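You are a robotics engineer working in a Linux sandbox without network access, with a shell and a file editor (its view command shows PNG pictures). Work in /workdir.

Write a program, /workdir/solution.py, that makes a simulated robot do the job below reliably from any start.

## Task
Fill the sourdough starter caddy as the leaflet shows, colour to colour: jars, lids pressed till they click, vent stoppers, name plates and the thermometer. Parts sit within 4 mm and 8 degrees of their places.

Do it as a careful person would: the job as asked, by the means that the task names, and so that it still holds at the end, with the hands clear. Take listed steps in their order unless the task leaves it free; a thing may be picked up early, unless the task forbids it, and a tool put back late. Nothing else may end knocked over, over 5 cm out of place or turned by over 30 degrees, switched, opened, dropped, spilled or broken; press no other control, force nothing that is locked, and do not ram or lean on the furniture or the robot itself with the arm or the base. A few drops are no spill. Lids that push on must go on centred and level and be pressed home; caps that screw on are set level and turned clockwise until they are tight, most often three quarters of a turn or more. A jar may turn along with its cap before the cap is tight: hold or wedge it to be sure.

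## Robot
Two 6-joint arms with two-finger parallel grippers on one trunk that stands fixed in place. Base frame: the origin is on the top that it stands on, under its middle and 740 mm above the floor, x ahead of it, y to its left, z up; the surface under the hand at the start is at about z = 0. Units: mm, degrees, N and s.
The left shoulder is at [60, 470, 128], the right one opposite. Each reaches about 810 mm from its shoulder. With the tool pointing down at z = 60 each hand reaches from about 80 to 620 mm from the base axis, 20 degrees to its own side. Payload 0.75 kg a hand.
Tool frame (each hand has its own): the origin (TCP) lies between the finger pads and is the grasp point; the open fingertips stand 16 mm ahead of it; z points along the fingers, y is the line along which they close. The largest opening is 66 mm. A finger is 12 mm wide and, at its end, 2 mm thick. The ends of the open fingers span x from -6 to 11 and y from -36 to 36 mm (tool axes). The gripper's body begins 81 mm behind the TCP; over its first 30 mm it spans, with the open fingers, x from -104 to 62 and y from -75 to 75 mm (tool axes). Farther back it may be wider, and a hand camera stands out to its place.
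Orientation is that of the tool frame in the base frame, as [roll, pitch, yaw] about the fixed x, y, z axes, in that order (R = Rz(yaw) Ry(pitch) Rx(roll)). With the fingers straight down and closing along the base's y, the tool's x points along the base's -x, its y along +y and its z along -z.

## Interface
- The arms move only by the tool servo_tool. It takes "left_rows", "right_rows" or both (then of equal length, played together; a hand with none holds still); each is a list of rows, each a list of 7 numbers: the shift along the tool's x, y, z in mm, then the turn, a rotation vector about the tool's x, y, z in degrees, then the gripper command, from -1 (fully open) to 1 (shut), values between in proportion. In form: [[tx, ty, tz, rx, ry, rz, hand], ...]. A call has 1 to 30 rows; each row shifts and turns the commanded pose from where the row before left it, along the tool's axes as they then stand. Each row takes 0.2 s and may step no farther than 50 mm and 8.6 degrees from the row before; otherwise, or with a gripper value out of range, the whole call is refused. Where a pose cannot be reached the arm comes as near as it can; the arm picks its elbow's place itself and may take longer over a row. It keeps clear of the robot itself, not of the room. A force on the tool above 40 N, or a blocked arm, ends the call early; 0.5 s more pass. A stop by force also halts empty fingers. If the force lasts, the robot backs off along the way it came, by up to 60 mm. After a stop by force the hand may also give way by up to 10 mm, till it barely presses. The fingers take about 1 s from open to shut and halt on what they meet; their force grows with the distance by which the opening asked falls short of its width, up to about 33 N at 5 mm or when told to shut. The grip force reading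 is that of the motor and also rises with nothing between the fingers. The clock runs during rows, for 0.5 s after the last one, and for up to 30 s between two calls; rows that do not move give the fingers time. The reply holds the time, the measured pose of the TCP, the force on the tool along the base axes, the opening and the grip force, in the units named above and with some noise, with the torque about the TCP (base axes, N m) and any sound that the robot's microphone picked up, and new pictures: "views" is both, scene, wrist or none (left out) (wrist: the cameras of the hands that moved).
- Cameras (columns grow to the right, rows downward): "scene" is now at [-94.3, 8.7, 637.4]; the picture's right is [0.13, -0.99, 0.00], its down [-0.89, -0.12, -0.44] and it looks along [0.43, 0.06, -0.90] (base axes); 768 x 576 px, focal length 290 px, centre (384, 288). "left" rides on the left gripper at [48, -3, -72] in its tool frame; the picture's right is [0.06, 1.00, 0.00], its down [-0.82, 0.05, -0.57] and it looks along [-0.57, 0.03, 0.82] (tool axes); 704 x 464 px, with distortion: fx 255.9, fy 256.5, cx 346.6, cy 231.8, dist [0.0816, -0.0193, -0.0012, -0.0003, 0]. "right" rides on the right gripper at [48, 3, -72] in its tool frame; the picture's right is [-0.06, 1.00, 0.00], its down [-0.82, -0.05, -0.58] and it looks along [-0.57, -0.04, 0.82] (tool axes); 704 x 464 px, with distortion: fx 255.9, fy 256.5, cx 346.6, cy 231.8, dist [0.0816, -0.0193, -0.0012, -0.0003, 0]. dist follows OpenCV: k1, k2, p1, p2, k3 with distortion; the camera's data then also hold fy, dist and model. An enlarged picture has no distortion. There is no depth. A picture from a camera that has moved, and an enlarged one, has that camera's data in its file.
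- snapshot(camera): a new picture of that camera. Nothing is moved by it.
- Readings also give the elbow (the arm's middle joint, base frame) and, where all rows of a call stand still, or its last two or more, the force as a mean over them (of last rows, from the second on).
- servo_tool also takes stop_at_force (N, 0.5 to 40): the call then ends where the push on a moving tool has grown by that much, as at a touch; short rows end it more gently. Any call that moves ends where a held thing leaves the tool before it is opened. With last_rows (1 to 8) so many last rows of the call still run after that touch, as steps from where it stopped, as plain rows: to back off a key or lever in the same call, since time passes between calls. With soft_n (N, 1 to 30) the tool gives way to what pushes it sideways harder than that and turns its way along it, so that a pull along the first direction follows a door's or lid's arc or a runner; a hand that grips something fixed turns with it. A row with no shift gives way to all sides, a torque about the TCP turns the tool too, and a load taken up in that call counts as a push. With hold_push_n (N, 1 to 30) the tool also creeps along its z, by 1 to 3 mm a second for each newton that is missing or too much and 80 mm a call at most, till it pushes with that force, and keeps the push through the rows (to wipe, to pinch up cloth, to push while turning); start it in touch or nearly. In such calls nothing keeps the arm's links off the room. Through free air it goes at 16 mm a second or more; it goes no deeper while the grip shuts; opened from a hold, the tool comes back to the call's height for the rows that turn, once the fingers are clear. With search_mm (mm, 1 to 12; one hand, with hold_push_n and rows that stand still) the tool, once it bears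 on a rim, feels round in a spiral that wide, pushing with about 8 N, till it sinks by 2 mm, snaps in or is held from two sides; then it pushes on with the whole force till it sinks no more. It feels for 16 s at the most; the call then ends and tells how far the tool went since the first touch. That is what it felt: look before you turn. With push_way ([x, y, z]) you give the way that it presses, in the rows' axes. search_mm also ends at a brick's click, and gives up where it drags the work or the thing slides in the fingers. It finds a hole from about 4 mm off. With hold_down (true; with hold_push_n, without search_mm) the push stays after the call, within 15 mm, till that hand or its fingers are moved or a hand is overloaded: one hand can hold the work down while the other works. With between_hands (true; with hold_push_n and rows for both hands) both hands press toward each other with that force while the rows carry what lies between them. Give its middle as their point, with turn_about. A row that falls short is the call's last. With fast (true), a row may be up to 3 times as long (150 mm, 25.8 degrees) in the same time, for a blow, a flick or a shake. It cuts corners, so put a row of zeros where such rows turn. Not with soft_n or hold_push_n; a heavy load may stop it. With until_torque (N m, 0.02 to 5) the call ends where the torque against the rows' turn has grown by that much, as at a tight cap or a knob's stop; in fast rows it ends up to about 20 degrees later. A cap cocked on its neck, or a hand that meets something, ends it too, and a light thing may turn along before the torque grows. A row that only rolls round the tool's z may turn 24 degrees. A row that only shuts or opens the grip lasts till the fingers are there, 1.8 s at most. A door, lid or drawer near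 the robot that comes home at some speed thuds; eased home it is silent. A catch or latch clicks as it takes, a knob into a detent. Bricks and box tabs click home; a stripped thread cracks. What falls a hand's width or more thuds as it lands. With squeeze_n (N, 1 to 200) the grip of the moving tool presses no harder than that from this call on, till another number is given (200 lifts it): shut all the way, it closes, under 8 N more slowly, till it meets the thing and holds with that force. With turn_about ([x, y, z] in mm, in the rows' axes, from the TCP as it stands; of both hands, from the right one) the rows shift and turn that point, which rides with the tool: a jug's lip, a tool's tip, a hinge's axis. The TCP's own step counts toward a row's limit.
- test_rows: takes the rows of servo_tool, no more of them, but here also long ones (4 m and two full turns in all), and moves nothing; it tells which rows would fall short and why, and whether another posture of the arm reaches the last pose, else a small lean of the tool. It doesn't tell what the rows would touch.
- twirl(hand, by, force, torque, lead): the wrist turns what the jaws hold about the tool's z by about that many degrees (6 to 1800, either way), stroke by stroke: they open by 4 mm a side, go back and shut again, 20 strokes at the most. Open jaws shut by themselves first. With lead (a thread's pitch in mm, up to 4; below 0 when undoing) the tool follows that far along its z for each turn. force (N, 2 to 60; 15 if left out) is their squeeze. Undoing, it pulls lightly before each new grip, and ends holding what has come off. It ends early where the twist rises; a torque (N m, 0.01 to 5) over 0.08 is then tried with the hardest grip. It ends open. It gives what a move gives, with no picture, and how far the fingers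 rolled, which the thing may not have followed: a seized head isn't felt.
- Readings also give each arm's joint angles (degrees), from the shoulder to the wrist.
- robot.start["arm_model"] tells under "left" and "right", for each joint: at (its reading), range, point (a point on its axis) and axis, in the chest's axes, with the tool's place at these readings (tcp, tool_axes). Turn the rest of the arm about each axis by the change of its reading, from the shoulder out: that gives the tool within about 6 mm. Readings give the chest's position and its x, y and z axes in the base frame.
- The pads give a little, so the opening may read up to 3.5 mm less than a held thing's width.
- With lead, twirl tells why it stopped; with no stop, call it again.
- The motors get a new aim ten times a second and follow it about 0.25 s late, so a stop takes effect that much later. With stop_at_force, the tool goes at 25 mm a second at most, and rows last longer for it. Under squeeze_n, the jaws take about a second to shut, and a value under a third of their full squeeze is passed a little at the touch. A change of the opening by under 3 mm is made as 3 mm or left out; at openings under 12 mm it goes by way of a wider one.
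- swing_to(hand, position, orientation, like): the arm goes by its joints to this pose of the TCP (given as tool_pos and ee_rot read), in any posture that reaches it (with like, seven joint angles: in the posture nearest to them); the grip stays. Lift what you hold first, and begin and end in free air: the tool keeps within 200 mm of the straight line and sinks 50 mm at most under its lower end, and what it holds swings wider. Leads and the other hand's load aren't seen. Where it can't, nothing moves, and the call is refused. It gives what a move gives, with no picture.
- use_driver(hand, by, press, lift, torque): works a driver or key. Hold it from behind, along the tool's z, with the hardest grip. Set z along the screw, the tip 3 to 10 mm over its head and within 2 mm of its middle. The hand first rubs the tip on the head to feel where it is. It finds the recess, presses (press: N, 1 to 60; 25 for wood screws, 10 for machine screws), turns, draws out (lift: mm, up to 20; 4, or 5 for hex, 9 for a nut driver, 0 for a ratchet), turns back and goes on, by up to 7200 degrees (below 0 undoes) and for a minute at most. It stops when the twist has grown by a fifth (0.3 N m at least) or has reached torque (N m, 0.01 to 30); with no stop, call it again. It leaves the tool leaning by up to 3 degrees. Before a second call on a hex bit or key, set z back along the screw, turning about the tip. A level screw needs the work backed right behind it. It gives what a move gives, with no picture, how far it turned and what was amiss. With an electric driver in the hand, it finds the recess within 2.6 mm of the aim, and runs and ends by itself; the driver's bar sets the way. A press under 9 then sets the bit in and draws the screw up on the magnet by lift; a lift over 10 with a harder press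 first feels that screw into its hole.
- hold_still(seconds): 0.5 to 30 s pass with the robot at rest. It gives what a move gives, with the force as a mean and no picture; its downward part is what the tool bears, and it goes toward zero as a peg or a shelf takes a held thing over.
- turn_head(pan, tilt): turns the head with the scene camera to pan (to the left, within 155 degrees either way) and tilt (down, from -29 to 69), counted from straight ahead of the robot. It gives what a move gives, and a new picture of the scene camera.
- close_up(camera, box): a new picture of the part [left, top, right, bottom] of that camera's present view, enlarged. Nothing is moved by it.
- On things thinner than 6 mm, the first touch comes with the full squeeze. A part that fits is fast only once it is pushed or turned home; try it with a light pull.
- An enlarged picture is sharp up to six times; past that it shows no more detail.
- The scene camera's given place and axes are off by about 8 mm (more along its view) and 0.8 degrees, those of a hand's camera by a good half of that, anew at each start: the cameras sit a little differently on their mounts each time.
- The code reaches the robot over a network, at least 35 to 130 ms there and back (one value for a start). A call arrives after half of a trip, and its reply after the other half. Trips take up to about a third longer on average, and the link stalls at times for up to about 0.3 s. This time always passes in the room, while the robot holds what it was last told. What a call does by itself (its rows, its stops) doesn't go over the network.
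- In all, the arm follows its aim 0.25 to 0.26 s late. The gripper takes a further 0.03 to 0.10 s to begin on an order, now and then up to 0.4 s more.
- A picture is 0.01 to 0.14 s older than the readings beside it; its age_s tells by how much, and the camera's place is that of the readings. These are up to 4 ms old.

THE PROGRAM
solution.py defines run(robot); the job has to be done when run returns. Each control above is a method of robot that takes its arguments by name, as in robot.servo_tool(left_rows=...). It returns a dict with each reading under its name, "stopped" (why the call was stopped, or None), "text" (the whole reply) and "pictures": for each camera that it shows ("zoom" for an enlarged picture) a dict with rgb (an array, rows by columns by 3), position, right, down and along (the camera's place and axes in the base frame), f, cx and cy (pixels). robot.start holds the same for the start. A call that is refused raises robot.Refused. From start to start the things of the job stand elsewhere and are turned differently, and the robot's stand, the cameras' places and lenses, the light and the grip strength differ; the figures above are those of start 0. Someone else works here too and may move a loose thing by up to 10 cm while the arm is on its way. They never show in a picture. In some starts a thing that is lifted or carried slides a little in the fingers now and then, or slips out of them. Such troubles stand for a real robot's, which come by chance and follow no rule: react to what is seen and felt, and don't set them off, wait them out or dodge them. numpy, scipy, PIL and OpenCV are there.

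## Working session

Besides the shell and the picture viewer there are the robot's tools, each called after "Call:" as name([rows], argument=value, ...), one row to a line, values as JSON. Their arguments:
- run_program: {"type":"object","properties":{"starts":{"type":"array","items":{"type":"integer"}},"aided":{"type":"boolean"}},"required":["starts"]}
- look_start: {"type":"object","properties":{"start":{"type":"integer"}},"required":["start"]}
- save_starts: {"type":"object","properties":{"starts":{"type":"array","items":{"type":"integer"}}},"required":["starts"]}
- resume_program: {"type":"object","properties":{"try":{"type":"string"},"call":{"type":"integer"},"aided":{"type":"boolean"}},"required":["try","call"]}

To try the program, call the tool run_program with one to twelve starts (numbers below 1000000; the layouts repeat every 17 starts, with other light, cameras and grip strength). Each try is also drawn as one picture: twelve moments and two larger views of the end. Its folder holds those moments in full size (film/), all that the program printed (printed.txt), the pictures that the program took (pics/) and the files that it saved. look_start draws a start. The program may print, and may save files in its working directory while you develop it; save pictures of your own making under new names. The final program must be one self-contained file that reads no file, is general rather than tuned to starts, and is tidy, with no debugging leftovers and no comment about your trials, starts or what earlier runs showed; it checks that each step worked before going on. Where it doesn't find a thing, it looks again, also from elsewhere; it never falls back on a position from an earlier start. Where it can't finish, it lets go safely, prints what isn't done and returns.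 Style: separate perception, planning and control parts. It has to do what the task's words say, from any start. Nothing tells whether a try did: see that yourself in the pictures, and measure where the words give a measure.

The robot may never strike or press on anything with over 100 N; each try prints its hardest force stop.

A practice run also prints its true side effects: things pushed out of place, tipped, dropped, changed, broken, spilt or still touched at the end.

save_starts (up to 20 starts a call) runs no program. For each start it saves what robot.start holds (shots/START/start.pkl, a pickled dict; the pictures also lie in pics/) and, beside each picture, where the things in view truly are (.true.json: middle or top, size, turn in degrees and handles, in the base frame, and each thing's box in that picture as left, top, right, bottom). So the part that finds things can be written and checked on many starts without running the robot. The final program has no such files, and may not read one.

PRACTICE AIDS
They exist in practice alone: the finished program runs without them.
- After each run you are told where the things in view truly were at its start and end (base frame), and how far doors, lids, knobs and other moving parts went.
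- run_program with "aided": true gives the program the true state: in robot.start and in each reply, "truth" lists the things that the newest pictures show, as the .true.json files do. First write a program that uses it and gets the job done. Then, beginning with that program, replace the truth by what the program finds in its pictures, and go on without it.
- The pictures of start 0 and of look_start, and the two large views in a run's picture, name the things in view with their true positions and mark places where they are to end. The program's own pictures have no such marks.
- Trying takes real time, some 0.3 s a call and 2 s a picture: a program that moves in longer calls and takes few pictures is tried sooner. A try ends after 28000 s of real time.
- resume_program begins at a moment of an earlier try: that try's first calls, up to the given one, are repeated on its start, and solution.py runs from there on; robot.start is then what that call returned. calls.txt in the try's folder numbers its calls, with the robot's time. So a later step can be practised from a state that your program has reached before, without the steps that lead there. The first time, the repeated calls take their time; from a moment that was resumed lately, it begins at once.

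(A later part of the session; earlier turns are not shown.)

```bash
cd /workdir; wc -l src/*; cat build.sh; cat src/40_plan.py
```

```text
    17 src/00_head.py
   142 src/10_geometry.py
   118 src/12_robot.py
   147 src/14_things.py
   398 src/20_vision.py
   393 src/30_find.py
   312 src/40_plan.py
   252 src/60_control.py
   302 src/70_hand.py
   221 src/80_job.py
  2302 total
#!/bin/bash
# build.sh            -> dev/sol.py (library with debug lines)
# build.sh final      -> solution.py without debug lines
# build.sh tail.py    -> solution.py = debug build + dev/hooks.py + tail
cd /workdir
cat src/*.py > dev/sol.py; cat dev/hooks.py >> dev/sol.py
if [ "$1" = final ]; then cat src/*.py | grep -v '#dbg' > solution.py
elif [ -n "$1" ]; then cat dev/sol.py $1 > solution.py; fi

# ======================================================================================
# Planning: grips, places to regrip, and ways through the air
# ======================================================================================

@dataclass
class Handling:
    """How a kind of part is held and put in its place."""
    width: float        # between the fingers
    height: float       # of the grip on the part's axis
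    depth: float        # of that point behind the fingers' ends
    hover: float        # from where the hand comes straight down on it, or with it
    travel: float       # from the rim of its place down to its seat
    slack: float        # the height over its seat up to which it counts as in
    touch: float        # the force by which it is known to have come to rest
    lean_cost: float    # of putting it in with a hand that leans by 30 degrees


HANDLING = {
    "jar": Handling(52, 12, 13, 70, 16.5, 7, 12, 2.0),
    "lid": Handling(55, -2, 4.5, 50, 11, 6.5, 8, 4.0),
    "stopper": Handling(18, 6.5, 5.5, 50, 11, 4, 8, 1.5),
    "plate": Handling(52, 7, 9, 55, 9.5, 4, 7, 0.7),
    "thermometer": Handling(34, 53, 9, 65, 40, 20, 6, 0.1),
}
# How a part can be set down on the way: its tilt, the number of headings, the cost of the risk.
LAYOVERS = {
    "jar": [(0, 1, 0), (90, 8, 2)],
    "lid": [(0, 1, 0), (90, 4, 8)],
    "stopper": [(0, 1, 2), (90, 8, 3)],
    "plate": [(0, 18, 5), (-90, 8, 2)],
    "thermometer": [(82, 8, 1)],
}
PARKED = {side: backward(side, frame(about(Y, 180), shoulder * [0, 0.915, 0] + [300, 0, 320]))
          for side, shoulder in SHOULDER.items()}
LOWEST_JOINTS = np.array([-170, -95, 30, -140, 15, -166])
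HIGHEST_JOINTS = np.array([170, 66, 170, 140, 119, 166])
GRIP_ANGLES = sorted({way * angle for way in (1, -1) for angle in (0, 8, 16, 24, 32, 40, 48, 56, 64, 72, 80, 90, 105, 120, 135)})
END_ON = 30         # the grip angle at which the hand's camera looks along the part's axis
MARGIN = 4.0        # that the fingers keep from the boards' edges, where they can
REGRIP_COST = 6.0
WORK_MIDDLE = np.array([300, 0])


@dataclass
class Move:
    """One hand takes a part at a tool pose, to set it down at a pose of the part or to drag it there."""
    side: str
    take: np.ndarray
    target: np.ndarray
    opening: float      # shut fingers drag


def openings(kind, margin=MARGIN):
    """How wide the fingers are to take a part, and to leave it."""
    return min(HANDLING[kind].width + 6 + 2.5 * margin, FULL_OPENING), HANDLING[kind].width + 8


@functools.cache
def grips(kind):
    """Tool poses in the part's frame; those in one row hold the part alike."""
    headings = np.arange(90, 450, 180 if kind == "plate" else 15)
    rotations = about(Z, headings) @ about(Y, np.array(GRIP_ANGLES)[:, None] + 180)
    poses = frame(rotations, HANDLING[kind].height * Z) @ shift(HANDLING[kind].depth * Z - FINGERTIP)
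    return poses.reshape(-1, 1, 4, 4) if kind == "plate" else poses


def centred(kind, held):
    """A part's pose in the tool frame, once the shutting fingers have lined it up."""
    if kind == "plate":
        rotation = turn_between(held[:3, 0], np.sign(held[1, 0]) * Y)
    else:
        rotation = turn_between(held[:3, 2], held[:3, 2] * [1, 0, 1])
    gripped = HANDLING[kind].height * Z
    return frame(rotation @ held[:3, :3], placed(held, gripped) * [1, 0, 1]) @ shift(-gripped)


def blindness(kind, held):
    """The cost of seating a part so held that the camera cannot tell where its lower end is."""
    angle = np.degrees(np.arctan2(held[..., 0, 2], -held[..., 2, 2]))
    if kind == "thermometer":
        return np.where((angle > 47) & (angle < 100), ((angle - 82) / 10) ** 2, np.inf)
    return {"stopper": 3, "plate": 9}.get(kind, 0) * ramp(np.abs(angle - END_ON), 15, 3)


def lifted(tool, height):
    """A tool pose raised without closing in on what is between its fingers."""
    across = tool[..., :3, 1]
    return shift(height * unit(Z - across * across[..., 2:])) @ tool


def posture_cost(model, tools, hover):
    """Infinite where the arm cannot get to the poses and above them, high near its limits."""
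    joints = model.joints(np.array([tools, lifted(tools, hover)]))
    room = np.minimum(joints - LOWEST_JOINTS, HIGHEST_JOINTS - joints).min(0)
    cost = (ramp(room, [10, 8, 25, 60, 15, 40], np.zeros(6)) ** 2 * [1, 1, 4, 2, 2, 0.5]).sum(-1)
    cost += (tools[..., 2, 1] / 0.25) ** 2 + 0.2 * (joints[0, ..., 5] / 180) ** 2
    past_mast = MAST.distance(np.linspace(*forward(model.side, joints[0])[1:], 8)).min(0) > 60
    return np.where((room > 0).all(-1) & (np.abs(tools[..., 2, 1]) < 0.6) & past_mast, cost, np.inf)


def gaps(solids, points, within=150):
    """The distance of points from the nearest of the solids that are near their middle."""
    flat = points.reshape(-1, 3)
    middle = (flat.min(0) + flat.max(0)) / 2
    reach = length(flat - middle).max() + within
    return functools.reduce(np.minimum, (solid.distance(points) for solid in solids if solid.distance(middle) < reach),
                            np.full(points.shape[:-1], float(within)))


class Planner:
    """Plans for one part, or for an empty hand, among everything else on the bench."""

    def __init__(self, bench, models, part=None, margin=MARGIN):
        self.bench, self.models, self.part, self.margin = bench, models, part, margin
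        self.ground = [replace(bench.table, a=2000, b=2000)]
        self.ground += [replace(slab, a=slab.a + margin, b=slab.b + margin) for slab in bench.slabs()]
        self.things = bench.others(part) + bench.fittings() + ROBOT_BASE + KEEP_OUT + [LEAFLET.at(bench.leaflet)]

    def crowding_cost(self, tools, opening):
        """Infinite where the hand would touch something on its way down, high where it is close."""
        balls = hand_balls(opening)
        points = placed(np.array([lifted(tools, height) for height in (0, 20, 50)]), balls[:, :3])
        to_things = (gaps(self.things, points, 60) - balls[:, 3]).min((0, 2))
        to_ground = gaps(self.ground, points[0], 60) - balls[:, 3]
        gap = np.minimum(to_things, to_ground[:, balls[:, 2] < -25].min(1) - 3)
        overhang = (self.bench.table.distance(points[0] * [1, 1, 0] - 15 * Z) + balls[:, 3]).max(1)
        cost = 5 * ramp(gap, 13, 0) ** 2 + ((overhang - 30).clip(0) / 25) ** 2
        return np.where((gap > 0.5) & (to_ground.min(1) > 0.5), cost, np.inf)

    def free_spots(self):
        """Level spots with room around them, spread over the table."""
        spots = grid(range(100, 561, 20), range(-460, 461, 20), [0])
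        floors = self.bench.floor(spots[:, None] + np.r_[spokes(12) * 25, spokes(16) * 45])
        spots[:, 2] = floors.max(1)
        room = gaps(self.things, spots + 12 * Z, 110) * (np.ptp(floors, axis=1) == 0) * (spots[:, 2] < BOARD.high)
        chosen = []
        for spot in spots[np.argsort(np.abs(spots[:, 1]) / 20 - room)][:(room > 55).sum()]:
            if all(length(spot - other) > 45 + abs(spot[1]) / 4 for other in chosen):
                chosen.append(spot)
        return chosen

    def layovers(self):
        """Poses in which the part can be set down to be taken anew, each with a cost of its own."""
        kind = self.part.kind
        for slot in self.bench.slots() if kind == "plate" else []:
            if gaps(self.bench.others(), slot[None, :3, 3]) > 10:
                yield from ((slot @ frame(about(Z, way)), 2) for way in (0, 180))
        for spot in self.free_spots():
            for tilt, count, cost in LAYOVERS[kind]:
                for rotation in orientations(tilt, count):
                    pose = frame(rotation, spot - (surface(kind) @ rotation[2]).min() * Z)
                    points = placed(pose, surface(kind))
                    if gaps(self.things, points).min() > 25 and np.ptp(self.bench.floor(points)) == 0:
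                        yield pose, cost + length(spot - self.part.pose[:3, 3]) / 1000

    def stances(self, tools, lean_cost=1.0):
        """For each hand, the cost of tool poses, things around aside."""
        leaning = lean_cost * (angle_between(tools[..., :3, 2], -Z) / 30) ** 2
        leaning += 3 * ramp(tools[..., 2, 0], -0.3, -0.8)      # the camera would look past the work
        return np.array([posture_cost(model, tools, HANDLING[self.part.kind].hover) + leaning for model in self.models.values()])

    def add_crowding(self, costs, tools, opening):
        possible = np.isfinite(costs).any(0)
        if possible.any():
            costs[:, possible] += self.crowding_cost(tools[possible], opening)

    def wariness(self, tools, setbacks):
        """For each hand, a cost on tool poses that are like those that failed."""
        costs = np.zeros((len(self.models),) + tools.shape[:-2])
        for side, tool in setbacks:
            apart = np.abs((tools - tool)[..., :3, :] * [40, 40, 40, 1]).max((-1, -2))
            costs[list(self.models).index(side)] += 1.5 * ramp(apart, 30, 10)
        return costs

    def off_ground(self, tools):
        """Tool poses raised till the fingers' ends clear the ground, and the cost of the shallower grip."""
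        handling = HANDLING[self.part.kind]
        ends = placed(tools, hand_balls(handling.width + 8)[:12, :3])
        rise = (self.bench.floor(ends) + 0.7 - ends[..., 2]).max(-1).clip(0)
        return shift(rise[..., None] * Z) @ tools, np.where(rise < handling.depth + 1, 1.5 * np.sqrt(rise), np.inf)

    def way_to_put(self, held, target):
        """For a part in the hand: the target, or failing that a layover, and the tool pose there."""
        kind = self.part.kind
        spun = frame(about(Z, np.arange(0, 360, 360 if kind == "plate" else 10))) @ inverse(held)

        def best_at(pose, extra):
            costs = self.stances(pose @ spun)
            self.add_crowding(costs, self.off_ground(pose @ spun)[0], openings(kind)[1] - 2)
            return costs.min() + extra, pose, pose @ spun[costs.argmin()]

        best = (np.inf,) if target is None else best_at(target, blindness(kind, held) if self.bench.is_on_caddy(target) else 0)
        if np.isinf(best[0]):
            best = min(itertools.starmap(best_at, self.layovers()), key=lambda option: option[0], default=best)
        dbg('  put', best[0], best[-1] is not None and len(best) > 1 and best[1] is target)  #dbg
        return best[1:] if np.isfinite(best[0]) else None

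    def spare_stance(self):
        """A tool pose with the fingertips just over a free spot."""
        spots = shift(np.array(self.free_spots()) + 24 * Z)
        tools = (spots[:, None] @ frame(orientations(180, 8))).reshape(-1, 4, 4)
        return tools[(self.stances(tools)[0] + self.crowding_cost(tools, FULL_OPENING)).argmin()]

    def next_move(self, seat, setbacks=()):
        """The first move of the cheapest way to the seat."""
        kind = self.part.kind
        poses, extras = [self.part.pose, seat], [np.inf, 0]
        takes, shallow = self.off_ground(self.part.pose @ grips(kind))
        tools = [takes, seat @ grips(kind)]
        costs = [self.stances(takes) + shallow,
                 self.stances(tools[1], HANDLING[kind].lean_cost) + blindness(kind, inverse(grips(kind)))]
        for stop, opening in enumerate(openings(kind, self.margin)):
            self.add_crowding(costs[stop], tools[stop], opening)
            costs[stop] += self.wariness(tools[stop], setbacks)
        checked, way = {0, 1}, self.cheapest_way(costs, extras)
        if way[0] > 2 * REGRIP_COST:
            for pose, extra in self.layovers():
                raised, shallow = self.off_ground(pose @ grips(kind))
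                poses.append(pose)
                extras.append(extra)
                tools.append(raised)
                costs.append(self.stances(raised) + shallow)
            way = self.cheapest_way(costs, extras)
        while unchecked := {stop for stop, _ in way[1]} - checked:
            for stop in unchecked:
                self.add_crowding(costs[stop], tools[stop], openings(kind)[0])
            checked |= unchecked
            way = self.cheapest_way(costs, extras)
        dbg('plan', self.part, way[0], [(stop, poses[stop][:2, 3].round().tolist(), 'LR'[hold[0]], GRIP_ANGLES[hold[1] // (1 + (kind == 'plate'))]) for stop, hold in way[1]])  #dbg
        if not way[1]:
            return None
        stop, hold = way[1][0]
        take = takes[hold[1], costs[0][hold].argmin()]
        return Move(list(self.models)[hold[0]], take, poses[stop], openings(kind, self.margin)[0])

    def drag_move(self, setbacks):
        """For a part that no grip fits: a move that draws it into the open under the shut fingers."""
        kind, pose = self.part.kind, self.part.pose
        points = placed(pose, surface(kind))
        top = [*placed(pose, HANDLING[kind].height * Z)[:2], points[:, 2].max()]
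        bearings, leans = grid(range(0, 360, 30), (0, -25, 25, 45)).T
        tools = frame(about(Z, bearings) @ about(Y, 180 + leans), top) @ shift(-FINGERTIP)
        costs = self.stances(tools) + self.wariness(tools, setbacks)
        self.add_crowding(costs, shift(4 * Z) @ tools, 0)
        walls = self.things + [slab for slab in self.ground if slab.high > points[:, 2].min() + 4]

        def room(way):
            inward = length(pose[:2, 3] - WORK_MIDDLE) - length(pose[:2, 3] + way[:2] - WORK_MIDDLE)
            return sum(gaps(walls, points + share * way, 40).min() for share in (0.3, 0.6, 1)) + 0.2 * inward

        side, tool = np.unravel_index(costs.argmin(), costs.shape)
        move = Move(list(self.models)[side], tools[tool], shift(max(30 * spokes(16), key=room)) @ pose, 0)
        dbg('drag', costs.min(), difference(move.target, pose))  #dbg
        return move if np.isfinite(costs.min()) else None

    @staticmethod
    def cheapest_way(costs, extras):
        """The cost and the (stop, (hand, grip)) legs of the best way from stop 0 to stop 1."""
        holding = np.array([cost.min(-1).ravel() for cost in costs])
        remaining = np.where(np.arange(len(costs)) == 1, 0, np.inf)
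        for _ in range(4):
            putting = holding + (remaining + extras)[:, None]
            taking = holding + putting.min(0)
            remaining = np.minimum(remaining, REGRIP_COST + taking.min(1))
        stop, legs = 0, []
        while stop != 1 and np.isfinite(remaining[0]):
            hold = taking[stop].argmin()
            stop = int(putting[:, hold].argmin())
            legs.append((stop, np.unravel_index(hold, costs[0].shape[:2])))
        return remaining[0], legs

    def clearances(self, side, joints, opening, load=None):
        """How near the arm and its load (points in the tool frame) come to anything."""
        balls = hand_balls(opening)
        if load is not None:
            balls = np.r_[balls, np.c_[load, np.zeros(len(load))]]
        _, wrist, elbow = forward(side, joints)
        forearm = np.linspace(wrist, elbow, 6, axis=1)
        points = np.concatenate([placed(self.models[side].tool(joints), balls[:, :3]), forearm], 1)
        return (gaps(self.things + self.ground, points) - np.r_[balls[:, 3], [45] * 6]).min(1)

    def raised(self, side, joints, height):
        """The joints with the tool at a height, drawn in as far as the arm's reach demands."""
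        model = self.models[side]
        tool = model.tool(joints)
        tool[2, 3] = max(height, tool[2, 3])
        while (joints := model.joints(tool))[2] < LOWEST_JOINTS[2]:
            tool[:3, 3] -= 4 * about(Z, joints[0])[:, 0]
        return joints.clip(LOWEST_JOINTS, HIGHEST_JOINTS)

    def route(self, side, start, goal, opening, load=None):
        """Joint waypoints of a low way that keeps its distance from everything, if there is one."""
        heights = self.models[side].tool(np.array([start, goal]))[:, 2, 3]
        best = (-10, None)
        for detour, rise in itertools.product(range(4), (-np.inf, 0, 30, 60, 100, 140, 190)):
            up, down = ([end] + [np.r_[self.raised(side, end, low + share * (heights.max() + rise - low))[:5], end[5]]
                                 for share in (0.5, 1)] for end, low in zip((start, goal), heights))
            tucked = [np.r_[end[0], PARKED[side][1:5], end[5]] for end in (start, goal)]
            across = ([], [np.r_[down[-1][0], up[-1][1:]]], [np.r_[up[-1][0], down[-1][1:]]], tucked)[detour]
            waypoints = np.array(up + across + down[::-1])
            path = np.vstack([np.linspace(a, b, int(np.abs((b - a) / [2, 2, 3, 4, 4, 10]).max()) + 2)
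                              for a, b in zip(waypoints, waypoints[1:])])
            free = self.clearances(side, path, opening, load)
            gone = np.r_[0, np.cumsum(length(np.diff(forward(side, path)[0][:, :3, 3], axis=0)))]
            needed = np.minimum(np.minimum(free[0] + gone / 6, free[-1] + (gone[-1] - gone) / 6) - 3, 22)
            best = max(best, ((free - needed).min(), waypoints[1:]), key=lambda option: option[0])
            if best[0] >= 0:
                break
        return best[1]
```

```bash
cd /workdir; cat src/00_head.py src/10_geometry.py src/12_robot.py src/14_things.py
```

```text
"""Fills the sourdough starter caddy: jars, lids, vent stoppers, name plates, thermometer.

The file has five parts: models (geometry, the robot, the things of the job), perception,
planning, control, and the job itself.  Units are mm, degrees and N.  A pose is a 4 x 4 matrix.
"""
import contextlib
import functools
import itertools
from dataclasses import dataclass, field, replace

import cv2
import numpy as np
from scipy.optimize import least_squares
from scipy.spatial.transform import Rotation

cv2.setNumThreads(1)

# ======================================================================================
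# Models: geometry
# ======================================================================================

X, Y, Z = np.eye(3)


def frame(rotation=np.eye(3), position=(0, 0, 0)):
    rotation, position = np.asarray(rotation, float), np.asarray(position, float)
    pose = np.zeros(np.broadcast_shapes(rotation.shape[:-2], position.shape[:-1]) + (4, 4))
    pose[..., :3, :3], pose[..., :3, 3], pose[..., 3, 3] = rotation, position, 1
    return pose


def shift(offset):
    return frame(position=offset)


def turn(vector):
    """Rotation matrices of rotation vectors."""
    vector = np.asarray(vector, float)
    matrices = Rotation.from_rotvec(np.radians(vector.reshape(-1, 3))).as_matrix()
    return matrices.reshape(vector.shape[:-1] + (3, 3))


def about(axis, angle):
    """Rotation matrices about one unit axis."""
    angle = np.radians(np.asarray(angle, float))[..., None, None]
    cross = np.array([[0, -axis[2], axis[1]], [axis[2], 0, -axis[0]], [-axis[1], axis[0], 0]])
    return np.eye(3) + np.sin(angle) * cross + (1 - np.cos(angle)) * (cross @ cross)


def turn_vector(rotation):
    return np.degrees(Rotation.from_matrix(rotation).as_rotvec())


def turn_between(a, b):
    """The least rotation that takes the direction a to b."""
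    return turn(unit(np.cross(a, b)) * angle_between(a, b))


def inverse(pose):
    back = np.swapaxes(pose[..., :3, :3], -1, -2)
    return frame(back, -(back @ pose[..., :3, 3:])[..., 0])


def placed(pose, points):
    """Points given in a pose's frame, in the frame that the pose is given in."""
    points = np.asarray(points, float)
    if points.ndim == 1:
        return pose[..., :3, :3] @ points + pose[..., :3, 3]
    return points @ np.swapaxes(pose[..., :3, :3], -1, -2) + pose[..., None, :3, 3]


def length(vector):
    return np.linalg.norm(vector, axis=-1)


def unit(vector):
    return vector / (length(vector)[..., None] + 1e-12)


def angle_between(a, b):
    return np.degrees(np.arccos(np.clip((unit(a) * unit(b)).sum(-1), -1, 1)))


def heading(vector):
    return np.degrees(np.arctan2(vector[..., 1], vector[..., 0]))


def difference(pose, other):
    """Shift and turn, as six numbers, that lead from the other pose to this one."""
    return np.r_[pose[:3, 3] - other[:3, 3], turn_vector(pose[:3, :3] @ other[:3, :3].T)]


def close_to(pose, other, distance, angle):
    step = difference(pose, other)
    return length(step[:3]) < distance and length(step[3:]) < angle


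def nudged(pose, step):
    return frame(turn(step[..., 3:]) @ pose[:3, :3], pose[:3, 3] + step[..., :3])


def spokes(count):
    """Level unit vectors, evenly spread round the circle."""
    return about(Z, np.arange(count) * 360 / count)[:, :, 0]


def grid(*values):
    return np.array(list(itertools.product(*values)), float)


@dataclass
class Solid:
    """A box (half sizes x, y) or a round piece (foot and top radius) between two heights."""
    is_round: bool
    a: float
    b: float
    low: float
    high: float
    pose: np.ndarray = field(default_factory=frame)

    def at(self, pose):
        return Solid(self.is_round, self.a, self.b, self.low, self.high, pose @ self.pose)

    def corners(self, count=48):
        if self.is_round:
            ring = spokes(count)
            points = np.r_[self.a * ring + self.low * Z, self.b * ring + self.high * Z]
        else:
            points = grid((-self.a, self.a), (-self.b, self.b), (self.low, self.high))
        return placed(self.pose, points)

    def distance(self, points):
        """Signed distance of points from the solid; a cone counts as a cylinder."""
        local = (points - self.pose[:3, 3]) @ self.pose[:3, :3]
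        x, y = local[..., 0], local[..., 1]
        over = np.abs(local[..., 2] - (self.low + self.high) / 2) - (self.high - self.low) / 2
        if self.is_round:
            side = np.sqrt(x * x + y * y) - max(self.a, self.b)
        else:
            side = self._join(np.abs(x) - self.a, np.abs(y) - self.b)
        return self._join(side, over)

    @staticmethod
    def _join(a, b):
        return np.where((a > 0) & (b > 0), np.sqrt(a * a + b * b), np.maximum(a, b))


def box(half_x, half_y, low, high, x=0, y=0):
    return Solid(False, half_x, half_y, low, high, shift([x, y, 0]))


def drum(radius, low, high, x=0, y=0):
    return Solid(True, radius, radius, low, high, shift([x, y, 0]))


def cone(foot_radius, top_radius, low, high):
    return Solid(True, foot_radius, top_radius, low, high)


# ======================================================================================
# Models: the robot
# ======================================================================================

SHOULDER = {"left": np.array([60, 470, 128.0]), "right": np.array([60, -470, 128.0])}
JOINT_SIGNS = {"left": np.array([-1, 1, 1, -1, 1, -1]), "right": np.ones(6)}
UPPER_ARM, UPPER_ARM_BEND, FOREARM, HAND_LENGTH = 305.85, 11.227, 300.0, 199.7
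FULL_OPENING = 66.0
FINGERTIP = np.array([3.5, 0, 16.0])        # midway between the fingers' ends, tool frame
MAST = drum(32, 0, 500).at(frame(about(Y, -14)))
ROBOT_BASE = [drum(52, 0, 30), MAST] + [drum(radius, 0, height, x, y) for x, y, _ in SHOULDER.values()
                                        for radius, height in ((120, 22), (75, 85), (50, 160))]
# The arms refuse to go in there.
KEEP_OUT = [replace(MAST, a=46, b=46)] + [drum(115, 0, 92, x, y) for x, y, _ in SHOULDER.values()]


def forward(side, joints):
    """Tool pose, wrist and elbow for waist, shoulder, elbow, forearm, pitch and roll angles."""
    q = np.moveaxis(np.asarray(joints, float), -1, 0)
    waist = about(Z, q[0])
    elbow = SHOULDER[side] + UPPER_ARM * (waist @ about(Y, q[1] + UPPER_ARM_BEND))[..., 2]
    forearm = waist @ about(Y, q[1] + q[2])
    wrist = elbow + FOREARM * forearm[..., 2]
    hand = forearm @ about(Z, q[3]) @ about(Y, q[4]) @ about(Z, q[5])
    return frame(hand, wrist + HAND_LENGTH * hand[..., 2]), wrist, elbow


def backward(side, pose):
    """Joint angles for tool poses; the elbow comes out straight where they are too far."""
    reach = pose[..., :3, 3] - HAND_LENGTH * pose[..., :3, 2] - SHOULDER[side]
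    cosine = (length(reach) ** 2 - UPPER_ARM ** 2 - FOREARM ** 2) / (2 * UPPER_ARM * FOREARM)
    bend = np.arccos(np.clip(cosine, -1, 1))
    lean = (np.arctan2(length(reach[..., :2]), reach[..., 2])
            - np.arctan2(FOREARM * np.sin(bend), UPPER_ARM + FOREARM * np.cos(bend)))
    forearm = about(Z, heading(reach)) @ about(Y, np.degrees(lean + bend))
    hand = np.swapaxes(forearm, -1, -2) @ pose[..., :3, :3]
    return np.stack([heading(reach),
                     np.degrees(lean) - UPPER_ARM_BEND,
                     np.degrees(bend) + UPPER_ARM_BEND,
                     heading(hand[..., 2]),
                     angle_between(hand[..., 2], Z),
                     np.degrees(np.arctan2(hand[..., 2, 1], -hand[..., 2, 0]))], -1)


def jacobian(side, joints, point=(0, 0, 0)):
    """How far a point of the tool moves for a degree at each joint."""
    spots = placed(forward(side, joints + np.r_[np.zeros((1, 6)), 1e-3 * np.eye(6)])[0], point)
    return (spots[1:] - spots[0]).T / 1e-3


class ArmModel:
    """Where the tool and its camera truly are for the joint angles that the motors read."""

    SPREAD = np.array([1.5, 1, 1, 2, 2.5, 10, 10, 2, 2, 2, 2, 1, 1, 5])

    def __init__(self, side, camera):
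        self.side = side
        self.nominal_camera = camera        # in the tool frame, as the robot reports it
        self.camera = camera
        self.errors = np.zeros(14)          # five joint offsets, base shift, tool shift and turn

    def tool(self, joints, errors=None):
        offsets, base, tool = self._split(self.errors if errors is None else errors)
        return base @ forward(self.side, joints + offsets)[0] @ tool

    def joints(self, pose):
        offsets, base, tool = self._split(self.errors)
        return backward(self.side, inverse(base) @ pose @ inverse(tool)) - offsets

    def slopes(self, joints, point):
        offsets, _, tool = self._split(self.errors)
        return jacobian(self.side, joints + offsets, placed(tool, point))

    def calibrate(self, sightings, landmark):
        """Fits the errors to (joints, landmark in the tool frame, its covariance) triples."""
        joints, seen, covariances = map(np.array, zip(*sightings))
        floor = np.diag([0.3] * 3 + [0.1] * 3) ** 2
        weights = np.linalg.inv(np.linalg.cholesky(covariances + floor))

        def residuals(errors):
            misses = [weight @ difference(pose, landmark)
                      for weight, pose in zip(weights, self.tool(joints, errors) @ seen)]
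            return np.r_[np.concatenate(misses), errors / self.SPREAD]

        self.errors = least_squares(residuals, self.errors, loss="soft_l1", f_scale=2).x
        return length((self.tool(joints) @ seen)[:, :3, 3] - landmark[:3, 3])

    @staticmethod
    def _split(errors):
        return np.r_[errors[:5], 0], shift(errors[5:8]), frame(turn(errors[11:]), errors[8:11])


def on_fingers(points, opening):
    """Points given as (x, outward from the inner face, z) on both fingers, in the tool frame."""
    points = np.asarray(points, float) + opening / 2 * Y
    return [points, points * [1, -1, 1]]


def finger_hulls(opening):
    """Corners of convex pieces that cover the fingers as the hand's camera sees them."""
    wedge = [(-1.2, 0, 16), (8.7, 0, 16), (-1.2, 2, 16), (8.7, 2, 16), (24.5, 0, -44),
             (20, 26.2, -40), (-31, 8, -64), (-17, 0, -64), (-17, 38, -64), (25, 37, -62)]
    root = [(x, out, z) for out in (0, 34)
            for x, z in ((25, -45), (31, -52), (32.5, -58), (29, -62), (10, -62))]
    return on_fingers(wedge, opening) + on_fingers(root, opening)


def hand_balls(opening):
    """Balls (x, y, z, radius) in the tool frame that cover the hand, the fingers' ends first."""
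    balls = []
    for back in (0, 7, 15, 24, 35, 48, 62, 78):
        thickness, xs = 2 + 0.43 * back, np.linspace(-1 - 0.36 * back, 9 + 0.26 * back, 3)
        balls += [(x, way * (opening / 2 + out), 16 - back, back / 20)
                  for x in xs for out in (0, thickness) for way in (1, -1)]
    balls += [(x, y, -101, 24) for x in (-14, 14) for y in (-54, -27, 0, 27, 54)]
    return np.array(balls + [(52, 0, -88, 28), (-85, 0, -106, 29), (-50, 0, -125, 26), (0, 0, -140, 42)])


# ======================================================================================
# Models: the things of the job
# ======================================================================================

COLOURS = ("red", "yellow", "green", "blue")
STEPS = ("jar", "lid", "stopper", "plate", "thermometer")
BENEATH = {"lid": "jar", "stopper": "lid"}

# The caddy's frame lies on the table under its middle; x runs along the row, y to the tube.
PLACE_X = (-120.0, -40.0, 40.0, 120.0)
BOARD = box(163, 67, 0, 24)
RING_Y, RING_TOP, RING_INNER, RING_OUTER = 8.0, 40.5, 26.8, 31.0
SLOT_Y, SLOT_TOP, SLOT_INNER, SLOT_OUTER = -50.0, 33.5, (26.75, 3.25), (30.5, 6.5)
TUBE_Y, TUBE_TOP, TUBE_INNER, TUBE_OUTER = 54.0, 64.0, 2.8, 6.8
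LID_TOP = 104.0
TUBE_MOUTH = np.array([0, TUBE_Y, TUBE_TOP])

# A part's frame lies in its middle with z up; a plate's face looks along -y.
SHAPES = {
    "jar": [drum(26, -39, 24.2), drum(23.6, 24.2, 39)],
    "lid": [drum(27.5, -9, 4.1), drum(10, 4.1, 9)],
    "stopper": [cone(3.6, 4.8, -13, -9.2), drum(4.8, -9.2, -2), drum(9, -2, 11), cone(9, 7.5, 11, 13)],
    "plate": [box(26, 2.5, -18, 18)],
    "thermometer": [cone(1, 2.45, -59, -55), drum(2.45, -55, 47.5), drum(17, 47.5, 57.2), cone(17, 15.8, 57.2, 58.7)],
}
SUNK_UP_TO = {"jar": -20, "lid": -10, "stopper": -3, "plate": -4, "thermometer": -15}
LID_BORE = 24.5
JAR_BAND, VENT, DIAL_HUB = drum(26.05, -31, 5.8), drum(5.05, 0, 7.3), drum(1.4, 0, 58.7)
STEM_TIP, STEM, DIAL, _ = SHAPES["thermometer"]
DIAL_MIDDLE = 53 * Z
STARTER_RADIUS, STARTER_LEVEL = 24.2, {"red": 12, "yellow": 19, "green": 15.5, "blue": 10.5}


def orientations(tilt, count, sweep=360):
    return list(about(Z, np.arange(count) * sweep / count) @ about(X, tilt))


RESTING = {
    "jar": orientations(0, 1) + orientations(15, 6) + orientations(90, 20) + orientations(50, 12) + orientations(180, 1),
    "lid": orientations(0, 1) + orientations(20, 6) + orientations(90, 16) + orientations(180, 1),
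    "stopper": orientations(0, 1) + orientations(85, 16),
    "plate": orientations(0, 18, 180) + orientations(90, 12, 180) + orientations(50, 12),
}
SEAT = {"jar": (RING_Y, 63), "lid": (RING_Y, 100), "stopper": (RING_Y, 111),
        "plate": (SLOT_Y, 42), "thermometer": (TUBE_Y, 83)}

# The two parts boards; x points away from the end with the holders.
MAT = box(149.6, 129.6, 0, 10)
PLATE_HOLDERS = [box(7, 32, 10, 19, x, y) for x in (-125, -70) for y in (-52, 48)]
SOCKETS = [drum(10, 10, 21, -85, y) for y in (-85, -28, 28, 85)] + [drum(8, 10, 52, -40, -115)]

# The leaflet's frame lies in the middle of its foot; its face looks along -x.
LEAFLET, LEAFLET_LEAN = box(2, 210, 0, 297, 2), 27


def aligned(kind, pose, like):
    """Of the poses in which a part looks the same, the one that is turned most like another."""
    if kind == "plate":
        rotations = pose[:3, :3] @ turn(180 * np.eye(4)[:, 1:])
        return frame(max(rotations, key=lambda rotation: np.trace(rotation.T @ like[:3, :3])), pose[:3, 3])
    return frame(turn_between(like[:3, 2], pose[:3, 2]) @ like[:3, :3], pose[:3, 3])


@dataclass(eq=False)
class Part:
    kind: str
    colour: str = None
    pose: np.ndarray = None     # None while it is not known where the part is
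    place: int = None           # its place in the caddy, once it sits there

    def __str__(self):
        return f"{self.colour} {self.kind}" if self.colour else self.kind

    def solids(self):
        return [] if self.pose is None else [solid.at(self.pose) for solid in SHAPES[self.kind]]


class Bench:
    """What is known of the table and of everything on it."""

    def __init__(self):
        self.table = self.caddy = self.leaflet = self.colour_order = None
        self.mats = []
        self.mirages = []       # kinds and places of parts that were seen from afar but were not there
        self.parts = [Part(kind, colour) for kind in ("jar", "lid", "plate") for colour in COLOURS]
        self.parts += [Part("stopper") for _ in COLOURS] + [Part("thermometer")]

    def slabs(self):
        return [MAT.at(mat) for mat in self.mats] + [BOARD.at(self.caddy)]

    def mat_rims(self):
        rims = [box(MAT.a, 1, 0, MAT.high, 0, y) for y in (-MAT.b, MAT.b)]
        rims += [box(1, MAT.b, 0, MAT.high, x, 0) for x in (-MAT.a, MAT.a)]
        return [rim.at(mat) for rim in rims for mat in self.mats]

    def fittings(self):
        """Holders, sockets, rings, slots and tubes."""
        steel = [drum(TUBE_OUTER, 0, TUBE_TOP, 0, TUBE_Y)]
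        for x in PLACE_X:
            steel += [drum(RING_OUTER, 0, RING_TOP, x, RING_Y), box(*SLOT_OUTER, 0, SLOT_TOP, x, SLOT_Y)]
        groups = zip([self.caddy] + self.mats, (steel, PLATE_HOLDERS, SOCKETS))
        return [solid.at(pose) for pose, solids in groups for solid in solids]

    def others(self, part=None):
        return [solid for other in self.parts if other is not part for solid in other.solids()]

    def floor(self, points):
        """The height of the table, mat, caddy or fitted lid under points."""
        points = np.asarray(points) * [1, 1, 0] + Z
        lids = [drum(RING_INNER, 0, LID_TOP, x, RING_Y).at(self.caddy)
                for place, x in enumerate(PLACE_X) if self.is_filled("lid", place)]
        return np.max([slab.high * (slab.distance(points) < 0) for slab in self.slabs() + lids], 0)

    def is_on_caddy(self, pose):
        return pose is not None and self.floor(pose[:3, 3]) >= BOARD.high

    def move_caddy(self, pose):
        for part in self.parts:
            if self.is_on_caddy(part.pose):
                part.pose = pose @ inverse(self.caddy) @ part.pose
        self.caddy = pose

    def doubt(self, part):
        """Gives up the pose of a part, and keeps in mind that it misled."""
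        self.mirages.append((part.kind, part.pose[:3, 3]))
        part.pose = None

    def slots(self):
        return [self.seat("plate", place) for place in range(len(PLACE_X))]

    def is_filled(self, kind, place):
        return any((part.kind, part.place) == (kind, place) for part in self.parts)

    def is_ready(self, kind, place):
        """Whether what a part sits on is in place."""
        return kind not in BENEATH or self.is_filled(BENEATH[kind], place)

    def homes(self, kind):
        """The poses in which the caddy or a holder keeps this kind of part standing."""
        holders = [self.mats[0] @ holder.pose @ frame(about(Z, -90), 28 * Z) for holder in PLATE_HOLDERS if kind == "plate"]
        return holders + [self.seat(kind, place) for place in range(len(PLACE_X)) if self.is_ready(kind, place)]

    def seat(self, kind, place):
        x = 0 if kind == "thermometer" else PLACE_X[place]
        return self.caddy @ shift([x, *SEAT[kind]])
```

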